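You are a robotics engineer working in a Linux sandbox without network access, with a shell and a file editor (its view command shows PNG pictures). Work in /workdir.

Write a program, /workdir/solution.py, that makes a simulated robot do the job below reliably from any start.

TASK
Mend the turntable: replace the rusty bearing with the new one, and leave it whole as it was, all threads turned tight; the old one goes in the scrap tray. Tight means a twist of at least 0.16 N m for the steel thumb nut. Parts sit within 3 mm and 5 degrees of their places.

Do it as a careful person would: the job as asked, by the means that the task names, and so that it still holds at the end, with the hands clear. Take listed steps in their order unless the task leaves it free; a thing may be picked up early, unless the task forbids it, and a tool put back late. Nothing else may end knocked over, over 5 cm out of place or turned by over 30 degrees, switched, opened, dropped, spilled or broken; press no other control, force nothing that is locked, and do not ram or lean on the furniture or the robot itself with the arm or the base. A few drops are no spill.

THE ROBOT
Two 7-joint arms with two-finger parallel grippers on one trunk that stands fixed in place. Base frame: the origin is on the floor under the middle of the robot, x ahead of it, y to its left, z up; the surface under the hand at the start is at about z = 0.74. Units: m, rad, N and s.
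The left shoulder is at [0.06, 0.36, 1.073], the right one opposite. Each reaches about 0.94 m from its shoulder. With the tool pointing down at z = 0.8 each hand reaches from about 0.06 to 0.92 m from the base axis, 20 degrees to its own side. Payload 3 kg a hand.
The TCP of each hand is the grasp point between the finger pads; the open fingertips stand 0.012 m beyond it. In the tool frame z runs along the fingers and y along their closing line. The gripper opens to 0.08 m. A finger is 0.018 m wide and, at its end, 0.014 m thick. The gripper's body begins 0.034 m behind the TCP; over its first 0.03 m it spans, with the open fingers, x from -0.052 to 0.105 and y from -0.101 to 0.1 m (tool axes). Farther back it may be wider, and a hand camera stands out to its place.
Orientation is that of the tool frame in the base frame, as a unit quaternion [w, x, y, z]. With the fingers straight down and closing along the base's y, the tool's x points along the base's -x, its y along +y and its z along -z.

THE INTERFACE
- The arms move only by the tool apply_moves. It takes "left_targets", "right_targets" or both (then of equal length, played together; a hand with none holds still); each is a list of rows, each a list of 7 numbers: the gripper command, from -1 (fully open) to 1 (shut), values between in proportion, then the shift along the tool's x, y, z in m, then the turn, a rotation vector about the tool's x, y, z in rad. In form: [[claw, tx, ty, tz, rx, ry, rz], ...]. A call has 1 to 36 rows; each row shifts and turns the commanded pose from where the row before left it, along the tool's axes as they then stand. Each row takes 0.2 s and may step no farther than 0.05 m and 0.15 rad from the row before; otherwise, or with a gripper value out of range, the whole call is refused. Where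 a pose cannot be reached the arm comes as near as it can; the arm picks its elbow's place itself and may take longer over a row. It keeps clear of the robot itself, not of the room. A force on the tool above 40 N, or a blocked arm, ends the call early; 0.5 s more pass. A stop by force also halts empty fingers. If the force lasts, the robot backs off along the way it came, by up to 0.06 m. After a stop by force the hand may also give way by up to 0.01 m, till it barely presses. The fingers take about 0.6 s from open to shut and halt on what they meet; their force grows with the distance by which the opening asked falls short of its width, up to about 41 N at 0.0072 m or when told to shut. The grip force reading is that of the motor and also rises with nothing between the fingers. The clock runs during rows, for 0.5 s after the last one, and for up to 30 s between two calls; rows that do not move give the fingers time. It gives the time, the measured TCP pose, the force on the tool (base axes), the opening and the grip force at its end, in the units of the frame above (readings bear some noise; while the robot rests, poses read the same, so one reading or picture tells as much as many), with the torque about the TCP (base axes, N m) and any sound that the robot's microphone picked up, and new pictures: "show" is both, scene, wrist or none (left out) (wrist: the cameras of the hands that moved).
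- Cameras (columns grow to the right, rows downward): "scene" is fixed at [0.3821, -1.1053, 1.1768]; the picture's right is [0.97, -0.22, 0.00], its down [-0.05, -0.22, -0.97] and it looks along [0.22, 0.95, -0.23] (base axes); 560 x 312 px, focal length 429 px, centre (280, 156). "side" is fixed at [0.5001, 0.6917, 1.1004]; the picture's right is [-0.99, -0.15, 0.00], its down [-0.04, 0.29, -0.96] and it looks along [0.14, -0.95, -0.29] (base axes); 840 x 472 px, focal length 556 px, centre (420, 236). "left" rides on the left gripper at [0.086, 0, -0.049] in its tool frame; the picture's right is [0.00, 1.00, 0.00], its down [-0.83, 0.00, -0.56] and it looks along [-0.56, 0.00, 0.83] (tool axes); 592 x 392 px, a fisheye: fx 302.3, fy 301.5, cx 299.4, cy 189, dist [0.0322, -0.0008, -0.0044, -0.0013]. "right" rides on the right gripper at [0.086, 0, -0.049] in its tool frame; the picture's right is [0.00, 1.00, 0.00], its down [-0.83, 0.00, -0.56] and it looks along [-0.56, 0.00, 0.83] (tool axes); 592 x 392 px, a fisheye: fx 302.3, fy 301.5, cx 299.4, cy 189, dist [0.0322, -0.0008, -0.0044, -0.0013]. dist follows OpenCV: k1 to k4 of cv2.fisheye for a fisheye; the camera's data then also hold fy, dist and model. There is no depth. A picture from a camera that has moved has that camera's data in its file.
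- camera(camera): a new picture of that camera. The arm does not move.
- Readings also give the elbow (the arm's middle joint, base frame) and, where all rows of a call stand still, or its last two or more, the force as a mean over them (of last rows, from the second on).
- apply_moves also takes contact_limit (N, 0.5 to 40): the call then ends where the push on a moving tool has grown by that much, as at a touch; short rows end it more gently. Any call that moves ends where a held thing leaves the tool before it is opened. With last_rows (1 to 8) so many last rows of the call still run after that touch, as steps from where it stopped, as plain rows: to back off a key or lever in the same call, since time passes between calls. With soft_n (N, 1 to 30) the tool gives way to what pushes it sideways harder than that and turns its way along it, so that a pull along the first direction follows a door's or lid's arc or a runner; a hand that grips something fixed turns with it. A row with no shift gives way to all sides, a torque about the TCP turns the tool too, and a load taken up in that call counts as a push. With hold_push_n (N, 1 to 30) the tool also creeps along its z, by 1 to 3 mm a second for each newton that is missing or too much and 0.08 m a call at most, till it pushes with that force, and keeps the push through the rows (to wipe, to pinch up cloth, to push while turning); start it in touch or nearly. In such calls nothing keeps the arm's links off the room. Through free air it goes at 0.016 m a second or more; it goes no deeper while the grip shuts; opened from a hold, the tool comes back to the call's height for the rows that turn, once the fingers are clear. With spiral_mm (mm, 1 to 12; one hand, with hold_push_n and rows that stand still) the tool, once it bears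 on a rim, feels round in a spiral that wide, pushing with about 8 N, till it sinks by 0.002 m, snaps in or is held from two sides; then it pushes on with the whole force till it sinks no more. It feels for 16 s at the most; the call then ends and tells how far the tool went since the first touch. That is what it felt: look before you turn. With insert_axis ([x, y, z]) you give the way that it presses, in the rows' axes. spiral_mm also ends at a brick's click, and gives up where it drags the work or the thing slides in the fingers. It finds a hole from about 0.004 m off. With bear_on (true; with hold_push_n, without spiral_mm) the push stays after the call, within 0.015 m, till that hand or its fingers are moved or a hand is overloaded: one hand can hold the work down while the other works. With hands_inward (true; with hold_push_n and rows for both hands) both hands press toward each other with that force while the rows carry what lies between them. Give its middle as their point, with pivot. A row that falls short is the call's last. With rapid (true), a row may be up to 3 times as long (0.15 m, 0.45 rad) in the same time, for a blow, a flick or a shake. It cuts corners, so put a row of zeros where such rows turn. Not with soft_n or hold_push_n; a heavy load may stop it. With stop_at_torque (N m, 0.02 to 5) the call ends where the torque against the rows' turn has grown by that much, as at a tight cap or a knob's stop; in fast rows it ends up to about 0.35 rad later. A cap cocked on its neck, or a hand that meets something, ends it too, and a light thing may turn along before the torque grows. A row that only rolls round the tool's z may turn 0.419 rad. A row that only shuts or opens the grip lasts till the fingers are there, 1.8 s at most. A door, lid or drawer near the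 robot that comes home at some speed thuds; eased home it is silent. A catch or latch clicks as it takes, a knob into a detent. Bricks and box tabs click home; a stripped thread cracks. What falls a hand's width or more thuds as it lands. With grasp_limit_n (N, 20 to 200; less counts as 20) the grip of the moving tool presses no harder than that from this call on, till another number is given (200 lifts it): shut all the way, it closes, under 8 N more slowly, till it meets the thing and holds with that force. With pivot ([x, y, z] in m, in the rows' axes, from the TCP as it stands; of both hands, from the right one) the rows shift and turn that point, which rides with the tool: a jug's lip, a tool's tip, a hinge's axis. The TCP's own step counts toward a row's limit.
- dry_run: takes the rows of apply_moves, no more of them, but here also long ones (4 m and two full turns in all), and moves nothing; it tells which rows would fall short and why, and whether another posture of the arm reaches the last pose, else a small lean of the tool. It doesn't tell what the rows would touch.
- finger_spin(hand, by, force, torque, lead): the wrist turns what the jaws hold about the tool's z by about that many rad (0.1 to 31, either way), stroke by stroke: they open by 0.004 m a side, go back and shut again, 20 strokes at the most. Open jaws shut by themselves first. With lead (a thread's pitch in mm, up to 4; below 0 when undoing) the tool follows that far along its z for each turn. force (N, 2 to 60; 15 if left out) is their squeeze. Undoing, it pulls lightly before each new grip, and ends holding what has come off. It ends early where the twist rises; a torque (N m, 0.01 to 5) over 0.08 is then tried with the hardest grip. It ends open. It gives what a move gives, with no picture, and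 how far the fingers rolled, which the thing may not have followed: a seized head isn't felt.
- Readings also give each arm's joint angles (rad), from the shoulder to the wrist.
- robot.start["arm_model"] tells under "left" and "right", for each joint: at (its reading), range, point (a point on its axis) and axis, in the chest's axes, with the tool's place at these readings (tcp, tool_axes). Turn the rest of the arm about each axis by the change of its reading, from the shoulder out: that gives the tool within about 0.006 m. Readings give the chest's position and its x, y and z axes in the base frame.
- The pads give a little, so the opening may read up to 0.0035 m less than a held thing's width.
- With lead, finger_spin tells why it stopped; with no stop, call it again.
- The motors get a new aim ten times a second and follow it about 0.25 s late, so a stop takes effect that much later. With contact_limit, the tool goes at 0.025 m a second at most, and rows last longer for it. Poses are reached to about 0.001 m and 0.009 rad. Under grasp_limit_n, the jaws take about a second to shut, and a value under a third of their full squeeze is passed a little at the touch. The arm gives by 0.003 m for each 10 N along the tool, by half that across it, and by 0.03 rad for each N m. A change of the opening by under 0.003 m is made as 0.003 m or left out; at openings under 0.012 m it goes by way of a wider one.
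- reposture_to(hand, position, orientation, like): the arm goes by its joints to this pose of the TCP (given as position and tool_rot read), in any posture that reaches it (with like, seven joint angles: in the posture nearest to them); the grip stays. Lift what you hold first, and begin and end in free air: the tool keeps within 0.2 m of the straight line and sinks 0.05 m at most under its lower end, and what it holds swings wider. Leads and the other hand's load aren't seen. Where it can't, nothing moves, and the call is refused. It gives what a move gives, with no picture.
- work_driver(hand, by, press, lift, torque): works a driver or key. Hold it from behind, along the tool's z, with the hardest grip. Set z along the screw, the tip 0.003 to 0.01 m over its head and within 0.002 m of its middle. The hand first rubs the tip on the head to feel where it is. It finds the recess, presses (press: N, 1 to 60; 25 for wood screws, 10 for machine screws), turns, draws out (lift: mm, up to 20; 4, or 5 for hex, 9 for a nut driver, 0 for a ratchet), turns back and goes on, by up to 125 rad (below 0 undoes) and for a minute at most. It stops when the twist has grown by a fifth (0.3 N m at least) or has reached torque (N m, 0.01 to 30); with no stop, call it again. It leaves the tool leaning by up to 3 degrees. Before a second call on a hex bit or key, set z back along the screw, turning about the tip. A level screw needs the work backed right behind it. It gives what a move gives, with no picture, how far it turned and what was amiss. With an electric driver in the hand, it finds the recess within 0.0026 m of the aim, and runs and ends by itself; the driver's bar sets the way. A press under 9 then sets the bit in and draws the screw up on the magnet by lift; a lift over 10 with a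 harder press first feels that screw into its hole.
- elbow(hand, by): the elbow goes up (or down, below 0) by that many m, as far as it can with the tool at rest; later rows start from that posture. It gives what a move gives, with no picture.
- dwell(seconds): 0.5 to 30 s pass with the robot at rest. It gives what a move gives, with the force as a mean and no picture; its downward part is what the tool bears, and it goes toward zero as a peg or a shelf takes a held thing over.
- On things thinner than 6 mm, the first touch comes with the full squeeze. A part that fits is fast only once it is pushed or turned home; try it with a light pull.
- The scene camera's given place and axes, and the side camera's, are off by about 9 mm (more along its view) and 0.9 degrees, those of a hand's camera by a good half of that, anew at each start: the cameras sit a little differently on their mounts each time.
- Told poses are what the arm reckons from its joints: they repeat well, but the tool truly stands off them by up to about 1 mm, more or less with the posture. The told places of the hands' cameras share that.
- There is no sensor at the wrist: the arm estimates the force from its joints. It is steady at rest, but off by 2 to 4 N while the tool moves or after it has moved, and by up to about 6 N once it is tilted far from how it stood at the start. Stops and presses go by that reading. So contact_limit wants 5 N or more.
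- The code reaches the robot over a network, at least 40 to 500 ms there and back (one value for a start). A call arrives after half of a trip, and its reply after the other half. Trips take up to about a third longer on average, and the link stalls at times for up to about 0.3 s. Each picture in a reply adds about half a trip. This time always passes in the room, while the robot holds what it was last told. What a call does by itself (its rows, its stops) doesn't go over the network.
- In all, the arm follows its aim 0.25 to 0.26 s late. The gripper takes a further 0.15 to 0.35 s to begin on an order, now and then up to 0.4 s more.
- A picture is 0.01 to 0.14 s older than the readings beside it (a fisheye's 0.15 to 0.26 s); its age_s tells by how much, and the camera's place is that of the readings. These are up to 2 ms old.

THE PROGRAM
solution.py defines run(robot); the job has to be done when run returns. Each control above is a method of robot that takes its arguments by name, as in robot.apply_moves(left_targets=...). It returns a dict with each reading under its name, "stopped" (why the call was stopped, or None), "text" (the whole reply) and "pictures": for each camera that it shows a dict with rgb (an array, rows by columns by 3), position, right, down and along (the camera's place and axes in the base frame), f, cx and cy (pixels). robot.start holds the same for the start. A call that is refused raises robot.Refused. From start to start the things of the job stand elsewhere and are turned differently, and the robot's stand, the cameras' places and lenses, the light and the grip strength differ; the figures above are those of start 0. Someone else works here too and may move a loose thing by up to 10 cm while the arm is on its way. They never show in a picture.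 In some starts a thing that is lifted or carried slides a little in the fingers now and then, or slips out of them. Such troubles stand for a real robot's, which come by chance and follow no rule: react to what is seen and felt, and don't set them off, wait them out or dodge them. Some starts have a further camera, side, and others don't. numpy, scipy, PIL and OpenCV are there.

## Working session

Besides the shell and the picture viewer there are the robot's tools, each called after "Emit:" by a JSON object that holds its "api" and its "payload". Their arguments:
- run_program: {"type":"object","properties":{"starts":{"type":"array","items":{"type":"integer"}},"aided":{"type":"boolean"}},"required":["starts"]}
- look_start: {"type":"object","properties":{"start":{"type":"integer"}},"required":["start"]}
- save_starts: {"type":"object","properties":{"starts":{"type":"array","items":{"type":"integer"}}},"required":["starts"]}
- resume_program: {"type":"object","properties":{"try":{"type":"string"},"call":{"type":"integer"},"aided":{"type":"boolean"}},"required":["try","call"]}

Start 0 reads:
clock: 0.0
left_position: [0.5467, 0.1523, 1.0875]
left_tool_rot: [0.0, -0.002, 1.0, 0.0]
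left_contact_force: [0.0, 0.0, 0.0]
left_ft_torque: [0.0, 0.0, 0.0]
left_opening: 0.0799
left_grasp_force: 0.0
left_joint angles: [0.318, -0.066, 0.086, 2.105, 0.007, 1.103, 0.401]
left_elbow: [0.116, 0.3339, 1.394]
right_position: [0.5631, -0.3173, 1.0224]
right_tool_rot: [-0.001, 0.0, 1.0, 0.0]
right_contact_force: [0.0, 0.0, 0.0]
right_ft_torque: [0.0, 0.0, 0.0]
right_opening: 0.0799
right_grasp_force: 0.0
right_joint angles: [0.049, -0.07, 0.035, 2.285, 0.003, 0.929, 0.082]
right_elbow: [0.1201, -0.3538, 1.3938]
chest position: [0.0002, -0.0001, 1.073]
chest axes: [[1.0, 0.0004, 0.0], [-0.0004, 1.0, 0.0], [0.0, 0.0, 1.0]]
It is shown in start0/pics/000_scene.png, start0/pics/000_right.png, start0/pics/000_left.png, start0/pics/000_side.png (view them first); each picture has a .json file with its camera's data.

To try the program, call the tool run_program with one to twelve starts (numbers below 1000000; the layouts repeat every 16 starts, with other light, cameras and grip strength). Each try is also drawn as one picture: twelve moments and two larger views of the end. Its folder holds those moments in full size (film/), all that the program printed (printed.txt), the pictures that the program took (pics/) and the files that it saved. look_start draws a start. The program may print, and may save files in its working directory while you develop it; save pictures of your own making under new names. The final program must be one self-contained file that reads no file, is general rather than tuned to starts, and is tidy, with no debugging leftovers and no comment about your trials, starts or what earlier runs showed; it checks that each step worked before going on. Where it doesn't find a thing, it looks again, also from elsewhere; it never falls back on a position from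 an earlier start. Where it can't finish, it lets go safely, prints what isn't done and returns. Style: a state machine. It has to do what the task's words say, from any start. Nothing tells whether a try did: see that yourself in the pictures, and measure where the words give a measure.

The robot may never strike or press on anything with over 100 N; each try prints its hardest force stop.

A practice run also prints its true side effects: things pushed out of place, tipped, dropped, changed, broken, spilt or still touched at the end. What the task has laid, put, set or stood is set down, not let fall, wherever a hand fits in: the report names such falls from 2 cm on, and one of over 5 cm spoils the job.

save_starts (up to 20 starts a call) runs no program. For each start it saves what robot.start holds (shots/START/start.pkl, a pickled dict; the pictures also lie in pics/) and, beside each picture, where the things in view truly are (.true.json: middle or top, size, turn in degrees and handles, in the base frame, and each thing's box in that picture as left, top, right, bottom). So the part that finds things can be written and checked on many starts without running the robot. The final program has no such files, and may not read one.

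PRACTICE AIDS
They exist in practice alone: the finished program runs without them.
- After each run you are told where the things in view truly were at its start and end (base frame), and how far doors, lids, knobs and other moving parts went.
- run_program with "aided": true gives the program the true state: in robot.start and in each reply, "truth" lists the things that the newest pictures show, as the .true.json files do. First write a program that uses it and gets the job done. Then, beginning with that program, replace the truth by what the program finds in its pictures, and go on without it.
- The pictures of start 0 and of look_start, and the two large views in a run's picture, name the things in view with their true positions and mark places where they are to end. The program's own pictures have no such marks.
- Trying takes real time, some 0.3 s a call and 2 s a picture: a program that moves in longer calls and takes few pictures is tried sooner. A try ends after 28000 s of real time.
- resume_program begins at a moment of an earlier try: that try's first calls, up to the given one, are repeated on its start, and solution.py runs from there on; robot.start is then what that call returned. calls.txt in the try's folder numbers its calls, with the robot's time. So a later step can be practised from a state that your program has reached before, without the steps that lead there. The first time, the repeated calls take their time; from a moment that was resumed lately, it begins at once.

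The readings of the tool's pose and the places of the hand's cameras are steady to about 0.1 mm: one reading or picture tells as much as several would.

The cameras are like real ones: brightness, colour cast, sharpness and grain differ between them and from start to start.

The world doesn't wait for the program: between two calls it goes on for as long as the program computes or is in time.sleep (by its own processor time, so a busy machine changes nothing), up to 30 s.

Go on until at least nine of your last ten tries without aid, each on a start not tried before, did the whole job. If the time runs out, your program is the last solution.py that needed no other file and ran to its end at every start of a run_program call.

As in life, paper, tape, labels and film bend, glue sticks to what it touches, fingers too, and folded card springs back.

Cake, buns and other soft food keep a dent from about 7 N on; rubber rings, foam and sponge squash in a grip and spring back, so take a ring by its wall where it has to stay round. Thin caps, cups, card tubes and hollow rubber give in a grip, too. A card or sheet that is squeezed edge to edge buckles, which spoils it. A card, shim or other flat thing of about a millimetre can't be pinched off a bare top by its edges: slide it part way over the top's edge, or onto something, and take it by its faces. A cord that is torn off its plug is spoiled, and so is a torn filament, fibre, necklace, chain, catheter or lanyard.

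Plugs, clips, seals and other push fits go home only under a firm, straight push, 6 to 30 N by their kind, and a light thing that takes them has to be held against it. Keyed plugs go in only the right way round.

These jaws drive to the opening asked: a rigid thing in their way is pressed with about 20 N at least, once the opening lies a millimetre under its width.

```bash
cd /workdir; ls -laR . | head -50; cat start0/pics/*.json; nproc; python3 -V; pip list 2>/dev/null
```

```text
.:
total 16
drwxr-xr-x  4 agent agent 4096 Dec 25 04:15 .
drwxr-xr-x 22 root  root  4096 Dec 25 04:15 ..
drwxr-xr-x  2 agent agent 4096 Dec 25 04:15 pics
drwxr-xr-x  3 agent agent 4096 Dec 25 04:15 start0

./pics:
total 8
drwxr-xr-x 2 agent agent 4096 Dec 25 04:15 .
drwxr-xr-x 4 agent agent 4096 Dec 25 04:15 ..

./start0:
total 12
drwxr-xr-x 3 agent agent 4096 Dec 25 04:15 .
drwxr-xr-x 4 agent agent 4096 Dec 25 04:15 ..
drwxr-xr-x 2 agent agent 4096 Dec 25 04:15 pics

./start0/pics:
total 1524
drwxr-xr-x 2 agent agent   4096 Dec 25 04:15 .
drwxr-xr-x 3 agent agent   4096 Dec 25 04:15 ..
-rw-r--r-- 1 agent agent    274 Jan  1  1970 000_left.json
-rw-r--r-- 1 agent agent 352395 Jan  1  1970 000_left.png
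-rw-r--r-- 1 agent agent    273 Jan  1  1970 000_right.json
-rw-r--r-- 1 agent agent 376938 Jan  1  1970 000_right.png
-rw-r--r-- 1 agent agent    198 Jan  1  1970 000_scene.json
-rw-r--r-- 1 agent agent 284279 Jan  1  1970 000_scene.png
-rw-r--r-- 1 agent agent    199 Jan  1  1970 000_side.json
-rw-r--r-- 1 agent agent 509540 Jan  1  1970 000_side.png
{"position": [0.4601, 0.1514, 1.1359], "right": [-0.0036, 1.0, -0.0019], "down": [0.8275, 0.0042, 0.5615], "along": [0.5615, 0.0004, -0.8275], "f": 302.3, "cx": 299.4, "cy": 189.0, "fy": 301.5, "dist": [0.0322, -0.0008, -0.0044, -0.0013], "model": "fisheye", "age_s": 0.165}{"position": [0.477, -0.3171, 1.0709], "right": [-0.0001, 1.0, -0.0021], "down": [0.8279, 0.0012, 0.561], "along": [0.561, -0.0017, -0.8279], "f": 302.3, "cx": 299.4, "cy": 189.0, "fy": 301.5, "dist": [0.0322, -0.0008, -0.0044, -0.0013], "model": "fisheye", "age_s": 0.194}{"position": [0.3821, -1.1053, 1.1768], "right": [0.9745, -0.2245, 0.0], "down": [-0.0505, -0.2193, -0.9743], "along": [0.2188, 0.9495, -0.225], "f": 428.6, "cx": 280.0, "cy": 156.0, "age_s": 0.033}{"position": [0.5001, 0.6917, 1.1004], "right": [-0.9885, -0.1513, 0.0], "down": [-0.0438, 0.2862, -0.9572], "along": [0.1448, -0.9461, -0.2896], "f": 556.1, "cx": 420.0, "cy": 236.0, "age_s": 0.038}2
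Python 3.13.15
```

View /workdir/start0/pics/000_scene.png

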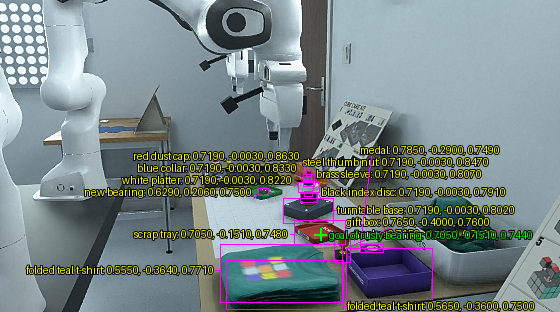

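View /workdir/start0/pics/000_side.png

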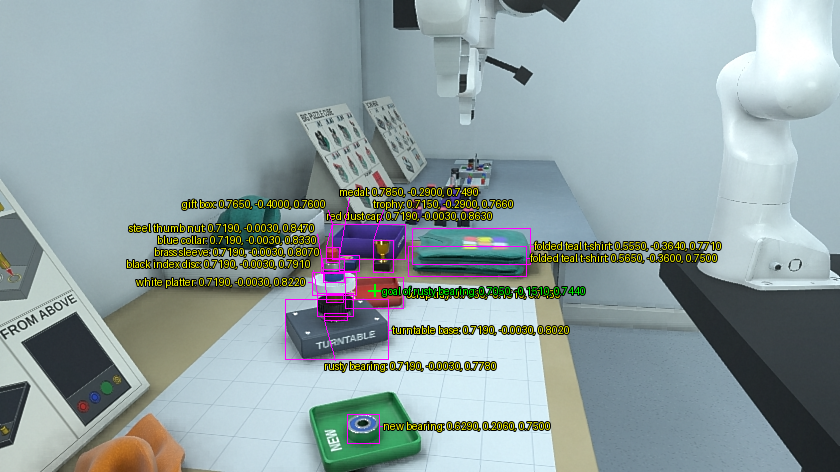

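View /workdir/start0/pics/000_left.png

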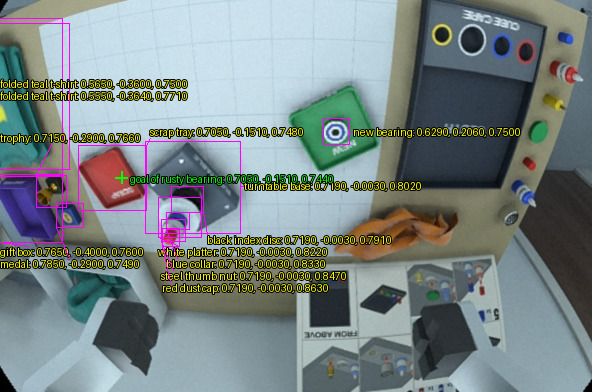

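View /workdir/start0/pics/000_right.png

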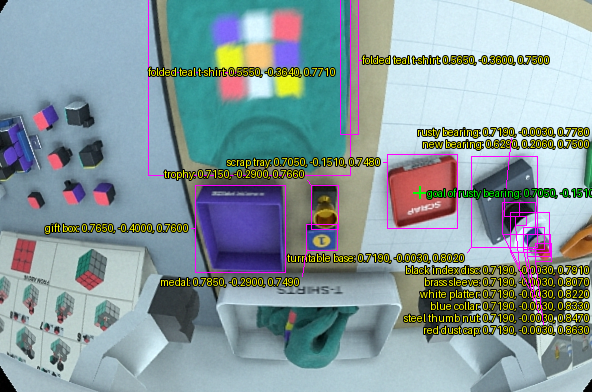

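Emit:
{"api": "save_starts", "payload": {"starts": [0,1,2,3,4,5,6,7,8,9,10,11,12,13,14,15]}}

```text
shots/0: start.pkl, pics/000_scene.true.json, pics/000_right.true.json, pics/000_left.true.json, pics/000_side.true.json
shots/1: start.pkl, pics/000_scene.true.json, pics/000_right.true.json, pics/000_left.true.json, pics/000_side.true.json
shots/2: start.pkl, pics/000_scene.true.json, pics/000_right.true.json, pics/000_left.true.json, pics/000_side.true.json
shots/3: start.pkl, pics/000_scene.true.json, pics/000_right.true.json, pics/000_left.true.json, pics/000_side.true.json
shots/4: start.pkl, pics/000_scene.true.json, pics/000_right.true.json, pics/000_left.true.json, pics/000_side.true.json
shots/5: start.pkl, pics/000_scene.true.json, pics/000_right.true.json, pics/000_left.true.json, pics/000_side.true.json
shots/6: start.pkl, pics/000_scene.true.json, pics/000_right.true.json, pics/000_left.true.json, pics/000_side.true.json
shots/7: start.pkl, pics/000_scene.true.json, pics/000_right.true.json, pics/000_left.true.json, pics/000_side.true.json
shots/8: start.pkl, pics/000_scene.true.json, pics/000_right.true.json, pics/000_left.true.json, pics/000_side.true.json
shots/9: start.pkl, pics/000_scene.true.json, pics/000_right.true.json, pics/000_left.true.json, pics/000_side.true.json
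shots/10: start.pkl, pics/000_scene.true.json, pics/000_right.true.json, pics/000_left.true.json, pics/000_side.true.json
shots/11: start.pkl, pics/000_scene.true.json, pics/000_right.true.json, pics/000_left.true.json, pics/000_side.true.json
shots/12: start.pkl, pics/000_scene.true.json, pics/000_right.true.json, pics/000_left.true.json, pics/000_side.true.json
shots/13: start.pkl, pics/000_scene.true.json, pics/000_right.true.json, pics/000_left.true.json, pics/000_side.true.json
shots/14: start.pkl, pics/000_scene.true.json, pics/000_right.true.json, pics/000_left.true.json, pics/000_side.true.json
shots/15: start.pkl, pics/000_scene.true.json, pics/000_right.true.json, pics/000_left.true.json, pics/000_side.true.json
```

```bash
cd /workdir; ls -R shots/0; cat shots/0/pics/000_left.true.json; echo; python3 -c "
import pickle
d=pickle.load(open('shots/0/start.pkl','rb'))
for k,v in d.items():
    if k=='pictures':
        for c,p in v.items(): print(c,{a:(b if a!='rgb' else b.shape) for a,b in p.items()})
    else: print(k,repr(v))
"; python3 -c "import numpy,scipy,cv2,PIL;print(numpy.__version__,scipy.__version__,cv2.__version__,PIL.__version__)"; python3 -c "import torch"; python3 -c "import matplotlib"; python3 -c "import sklearn"; which gcc g++ cc; free -g
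```

```text
shots/0:
pics
start.pkl

shots/0/pics:
000_left.json
000_left.png
000_left.true.json
000_right.json
000_right.png
000_right.true.json
000_scene.json
000_scene.png
000_scene.true.json
000_side.json
000_side.png
000_side.true.json
{"time_s": 0.0, "things": [{"name": "turntable base", "centre": [0.719, -0.003, 0.802], "size": [0.12, 0.09, 0.124], "yaw": -146.0, "tilt": 0, "foot_top_z": [0.74, 0.863], "box": [145, 141, 240, 233]}, {"name": "new bearing", "centre": [0.629, 0.206, 0.75], "size": [0.032, 0.032, 0.012], "yaw": -61.0, "tilt": 0, "foot_top_z": [0.744, 0.756], "box": [323, 118, 349, 144]}, {"name": "black index disc", "centre": [0.719, -0.003, 0.791], "size": [0.048, 0.048, 0.014], "yaw": -146.0, "tilt": 0, "foot_top_z": [0.784, 0.798], "box": [171, 186, 203, 212]}, {"name": "brass sleeve", "centre": [0.719, -0.003, 0.807], "size": [0.022, 0.022, 0.018], "yaw": -146.0, "tilt": 0, "foot_top_z": [0.798, 0.816]}, {"name": "white platter", "centre": [0.719, -0.003, 0.822], "size": [0.058, 0.058, 0.012], "yaw": -146.0, "tilt": 0, "foot_top_z": [0.816, 0.828], "box": [158, 197, 201, 237]}, {"name": "blue collar", "centre": [0.719, -0.003, 0.833], "size": [0.028, 0.028, 0.011], "yaw": -146.0, "tilt": 0, "foot_top_z": [0.828, 0.839], "box": [166, 212, 189, 229]}, {"name": "steel thumb nut", "centre": [0.719, -0.003, 0.847], "size": [0.029, 0.029, 0.014], "yaw": -146.0, "tilt": 0, "foot_top_z": [0.84, 0.854], "box": [161, 219, 185, 241]}, {"name": "red dust cap", "centre": [0.719, -0.003, 0.863], "size": [0.016, 0.016, 0.016], "yaw": -146.0, "tilt": 0, "foot_top_z": [0.855, 0.871], "box": [162, 228, 179, 246]}, {"name": "rusty bearing", "centre": [0.719, -0.003, 0.778], "size": [0.032, 0.032, 0.012], "yaw": -146.0, "tilt": 0, "foot_top_z": [0.772, 0.784]}, {"name":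 "turn scrap", "top": [0.705, -0.151, 0.744], "size": [0.089, 0.089], "yaw": -73.0}, {"name": "folded teal t-shirt", "centre": [0.555, -0.364, 0.771], "size": [0.189, 0.229, 0.021], "yaw": -89.0, "tilt": 0, "foot_top_z": [0.761, 0.782], "box": [-53, 18, 62, 174]}, {"name": "folded teal t-shirt", "centre": [0.565, -0.36, 0.75], "size": [0.189, 0.229, 0.021], "yaw": -91.0, "tilt": 0, "foot_top_z": [0.738, 0.762], "box": [-13, 23, 69, 169]}, {"name": "trophy", "centre": [0.715, -0.29, 0.766], "size": [0.032, 0.032, 0.052], "yaw": -90.0, "tilt": 0, "foot_top_z": [0.74, 0.792], "box": [36, 175, 66, 207]}, {"name": "gift box", "centre": [0.765, -0.4, 0.76], "size": [0.11, 0.13, 0.04], "yaw": -90.0, "tilt": 0, "foot_top_z": [0.74, 0.78], "box": [-5, 176, 62, 242]}, {"name": "medal", "centre": [0.785, -0.29, 0.749], "size": [0.042, 0.042, 0.018], "yaw": -86.0, "tilt": 0, "foot_top_z": [0.74, 0.758], "box": [56, 203, 83, 227]}, {"name": "scrap tray", "centre": [0.705, -0.151, 0.748], "size": [0.095, 0.095, 0.016], "yaw": -73.0, "tilt": 0, "foot_top_z": [0.74, 0.756], "box": [78, 145, 146, 210]}]}
stopped None
text 'clock: 0.0\nleft_position: [0.5467, 0.1523, 1.0875]\nleft_tool_rot: [0.0, -0.002, 1.0, 0.0]\nleft_contact_force: [0.0, 0.0, 0.0]\nleft_ft_torque: [0.0, 0.0, 0.0]\nleft_opening: 0.0799\nleft_grasp_force: 0.0\nleft_joint angles: [0.318, -0.066, 0.086, 2.105, 0.007, 1.103, 0.401]\nleft_elbow: [0.116, 0.3339, 1.394]\nright_position: [0.5631, -0.3173, 1.0224]\nright_tool_rot: [-0.001, 0.0, 1.0, 0.0]\nright_contact_force: [0.0, 0.0, 0.0]\nright_ft_torque: [0.0, 0.0, 0.0]\nright_opening: 0.0799\nright_grasp_force: 0.0\nright_joint angles: [0.049, -0.07, 0.035, 2.285, 0.003, 0.929, 0.082]\nright_elbow: [0.1201, -0.3538, 1.3938]\nchest position: [0.0002, -0.0001, 1.073]\nchest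 axes: [[1.0, 0.0004, 0.0], [-0.0004, 1.0, 0.0], [0.0, 0.0, 1.0]]'
clock 0.0
left_position [0.5467, 0.1523, 1.0875]
left_tool_rot [0.0, -0.002, 1.0, 0.0]
left_contact_force [0.0, 0.0, 0.0]
left_ft_torque [0.0, 0.0, 0.0]
left_opening 0.0799
left_grasp_force 0.0
left_joint angles [0.318, -0.066, 0.086, 2.105, 0.007, 1.103, 0.401]
left_elbow [0.116, 0.3339, 1.394]
right_position [0.5631, -0.3173, 1.0224]
right_tool_rot [-0.001, 0.0, 1.0, 0.0]
right_contact_force [0.0, 0.0, 0.0]
right_ft_torque [0.0, 0.0, 0.0]
right_opening 0.0799
right_grasp_force 0.0
right_joint angles [0.049, -0.07, 0.035, 2.285, 0.003, 0.929, 0.082]
right_elbow [0.1201, -0.3538, 1.3938]
chest position [0.0002, -0.0001, 1.073]
chest axes [[1.0, 0.0004, 0.0], [-0.0004, 1.0, 0.0], [0.0, 0.0, 1.0]]
scene {'position': array([ 0.3821, -1.1053,  1.1768]), 'right': array([ 0.9745, -0.2245,  0.    ]), 'down': array([-0.0505, -0.2193, -0.9743]), 'along': array([ 0.2188,  0.9495, -0.225 ]), 'f': 428.6, 'cx': 280.0, 'cy': 156.0, 'age_s': 0.033, 'rgb': (312, 560, 3)}
right {'position': array([ 0.477 , -0.3171,  1.0709]), 'right': array([-1.0e-04,  1.0e+00, -2.1e-03]), 'down': array([0.8279, 0.0012, 0.561 ]), 'along': array([ 0.561 , -0.0017, -0.8279]), 'f': 302.3, 'cx': 299.4, 'cy': 189.0, 'fy': 301.5, 'dist': array([ 0.0322, -0.0008, -0.0044, -0.0013]), 'model': 'fisheye', 'age_s': 0.194, 'rgb': (392, 592, 3)}
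left {'position': array([0.4601, 0.1514, 1.1359]), 'right': array([-0.0036,  1.    , -0.0019]), 'down': array([0.8275, 0.0042, 0.5615]), 'along': array([ 5.615e-01,  4.000e-04, -8.275e-01]), 'f': 302.3, 'cx': 299.4, 'cy': 189.0, 'fy': 301.5, 'dist': array([ 0.0322, -0.0008, -0.0044, -0.0013]), 'model': 'fisheye', 'age_s': 0.165, 'rgb': (392, 592, 3)}
side {'position': array([0.5001, 0.6917, 1.1004]), 'right': array([-0.9885, -0.1513,  0.    ]), 'down': array([-0.0438,  0.2862, -0.9572]), 'along': array([ 0.1448, -0.9461, -0.2896]), 'f': 556.1, 'cx': 420.0, 'cy': 236.0, 'age_s': 0.038, 'rgb': (472, 840, 3)}
arm_model {'left': {'at': [0.31695, -0.0665, 0.085, 2.10469, 0.00646, 1.1034, 0.4023], 'range': [[-2.86234, 2.86234], [-1.72788, 1.72788], [-2.86234, 2.86234], [0.10472, 3.03687], [-2.86234, 2.86234], [-0.57596, 3.12414], [-3.64774, 2.07694]], 'point': [[0.06, 0.36, 0.0], [0.06, 0.36, 0.0], [0.04, 0.3666, 0.3153], [0.1158, 0.3343, 0.3208], [0.4657, 0.1862, 0.2214], [0.4657, 0.1862, 0.2214], [0.5468, 0.152, 0.1144]], 'axis': [[0.0, 0.0, -1.0], [0.3117, 0.9502, 0.0], [0.0632, -0.0207, -0.9978], [0.3911, 0.9203, 0.0056], [-0.8226, 0.3468, 0.4506], [0.3884, 0.9215, -0.0002], [0.0001, 0.0001, 1.0]], 'slides': [False, False, False, False, False, False, False], 'tcp': [0.5468, 0.152, 0.0144], 'tool_axes': [[-1.0, -0.0033, 0.0002], [-0.0033, 1.0, -0.0001], [-0.0001, -0.0001, -1.0]]}, 'right': {'at': [0.04835, -0.06981, 0.0356, 2.28394, 0.00297, 0.92852, 0.08203], 'range': [[-2.86234, 2.86234], [-1.72788, 1.72788], [-2.86234, 2.86234], [0.10472, 3.03687], [-2.86234, 2.86234], [-0.57596, 3.12414], [-3.64774, 2.07694]], 'point': [[0.06, -0.36, 0.0], [0.06, -0.36, 0.0], [0.038, -0.3611, 0.3152], [0.12, -0.3542, 0.321], [0.4755, -0.3247, 0.1566], [0.4755, -0.3247, 0.1566], [0.5631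, -0.3175, 0.0495]], 'axis': [[0.0, 0.0, 1.0], [-0.0482, 0.9988, 0.0], [-0.0697, -0.0034, 0.9976], [-0.0837, 0.9965, -0.0025], [0.7974, 0.0655, -0.5999], [-0.0819, 0.9966, -0.0001], [-0.001, -0.0002, -1.0]], 'slides': [False, False, False, False, False, False, False], 'tcp': [0.563, -0.3175, -0.0505], 'tool_axes': [[-1.0, 0.0, 0.001], [0.0, 1.0, -0.0002], [-0.001, -0.0002, -1.0]]}}
2.3.5 1.16.1 4.12.0 12.3.0
               total        used        free      shared  buff/cache   available
Mem:               3           0           3           0           0           3
Swap:              0           0           0Traceback (most recent call last):
  File "<string>", line 1, in <module>
    import torch
ModuleNotFoundError: No module named 'torch'
Traceback (most recent call last):
  File "<string>", line 1, in <module>
    import matplotlib
ModuleNotFoundError: No module named 'matplotlib'
Traceback (most recent call last):
  File "<string>", line 1, in <module>
    import sklearn
ModuleNotFoundError: No module named 'sklearn'
which: no gcc in (/usr/local/sbin:/usr/local/bin:/usr/sbin:/usr/bin:/sbin:/bin)
which: no g++ in (/usr/local/sbin:/usr/local/bin:/usr/sbin:/usr/bin:/sbin:/bin)
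which: no cc in (/usr/local/sbin:/usr/local/bin:/usr/sbin:/usr/bin:/sbin:/bin)
```

```bash
cd /workdir; cat > summ.py <<'E'
import json,glob,pickle,sys
for s in map(int,sys.argv[1:]):
    th={}
    for f in glob.glob(f'shots/{s}/pics/*.true.json'):
        for t in json.load(open(f))['things']: th[t['name']]=t
    d=pickle.load(open(f'shots/{s}/start.pkl','rb'))
    print('==',s,list(d['pictures']),d['left_position'],d['right_position'],d['chest position'])
    for t in sorted(th.values(),key=lambda t:t.get('centre',t.get('top'))[2]):
        print('   ',t['name'],t.get('centre',t.get('top')),t['size'],t['yaw'],t.get('foot_top_z'))
E
python3 summ.py $(seq 0 15)
```

```text
== 0 ['scene', 'right', 'left', 'side'] [0.5467, 0.1523, 1.0875] [0.5631, -0.3173, 1.0224] [0.0002, -0.0001, 1.073]
    turn scrap [0.705, -0.151, 0.744] [0.089, 0.089] -73.0 None
    scrap tray [0.705, -0.151, 0.748] [0.095, 0.095, 0.016] -73.0 [0.74, 0.756]
    medal [0.785, -0.29, 0.749] [0.042, 0.042, 0.018] -86.0 [0.74, 0.758]
    new bearing [0.629, 0.206, 0.75] [0.032, 0.032, 0.012] -61.0 [0.744, 0.756]
    folded teal t-shirt [0.565, -0.36, 0.75] [0.189, 0.229, 0.021] -91.0 [0.738, 0.762]
    gift box [0.765, -0.4, 0.76] [0.11, 0.13, 0.04] -90.0 [0.74, 0.78]
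    trophy [0.715, -0.29, 0.766] [0.032, 0.032, 0.052] -90.0 [0.74, 0.792]
    rusty bearing [0.719, -0.003, 0.778] [0.032, 0.032, 0.012] -146.0 [0.772, 0.784]
    black index disc [0.719, -0.003, 0.791] [0.048, 0.048, 0.014] -146.0 [0.784, 0.798]
    turntable base [0.719, -0.003, 0.802] [0.12, 0.09, 0.124] -146.0 [0.74, 0.863]
    brass sleeve [0.719, -0.003, 0.807] [0.022, 0.022, 0.018] -146.0 [0.798, 0.816]
    white platter [0.719, -0.003, 0.822] [0.058, 0.058, 0.012] -146.0 [0.816, 0.828]
    blue collar [0.719, -0.003, 0.833] [0.028, 0.028, 0.011] -146.0 [0.828, 0.839]
    steel thumb nut [0.719, -0.003, 0.847] [0.029, 0.029, 0.014] -146.0 [0.84, 0.854]
    red dust cap [0.719, -0.003, 0.863] [0.016, 0.016, 0.016] -146.0 [0.855, 0.871]
== 1 ['scene', 'right', 'left', 'side'] [0.6349, 0.2435, 1.0523] [0.4774, -0.2724, 1.0468] [0.0, -0.0, 1.0729]
    turn scrap [0.676, -0.212, 0.744] [0.089, 0.089] -53.0 None
    spares tray [0.655, 0.157, 0.748] [0.095, 0.095, 0.016] -112.0 [0.74, 0.756]
    scrap tray [0.676, -0.212, 0.748] [0.095, 0.095, 0.016] -53.0 [0.74, 0.756]
    new bearing [0.655, 0.157, 0.75] [0.032, 0.032, 0.012] -112.0 [0.744, 0.756]
    folded teal t-shirt [0.565, -0.41, 0.75] [0.189, 0.229, 0.021] -91.0 [0.738, 0.762]
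    cube care case [0.58, 0.35, 0.752] [0.19, 0.27, 0.024] -90.0 [0.74, 0.764]Traceback (most recent call last):
  File "/workdir/summ.py", line 9, in <module>
    print('   ',t['name'],t.get('centre',t.get('top')),t['size'],t['yaw'],t.get('foot_top_z'))
                                                       ~^^^^^^^^
KeyError: 'size'
```

```bash
cd /workdir; mkdir -p v; python3 -c "
from PIL import Image
for k in range(2):
    W=Image.new('RGB',(592*4,392*4))
    for i in range(8):
        s=k*8+i
        for j,c in enumerate(['right','left']):
            W.paste(Image.open(f'shots/{s}/pics/000_{c}.png'),((i%2)*1184+j*592,(i//2)*392))
    W.save(f'v/all{k}.png')
"
```

```text
(no output)
```

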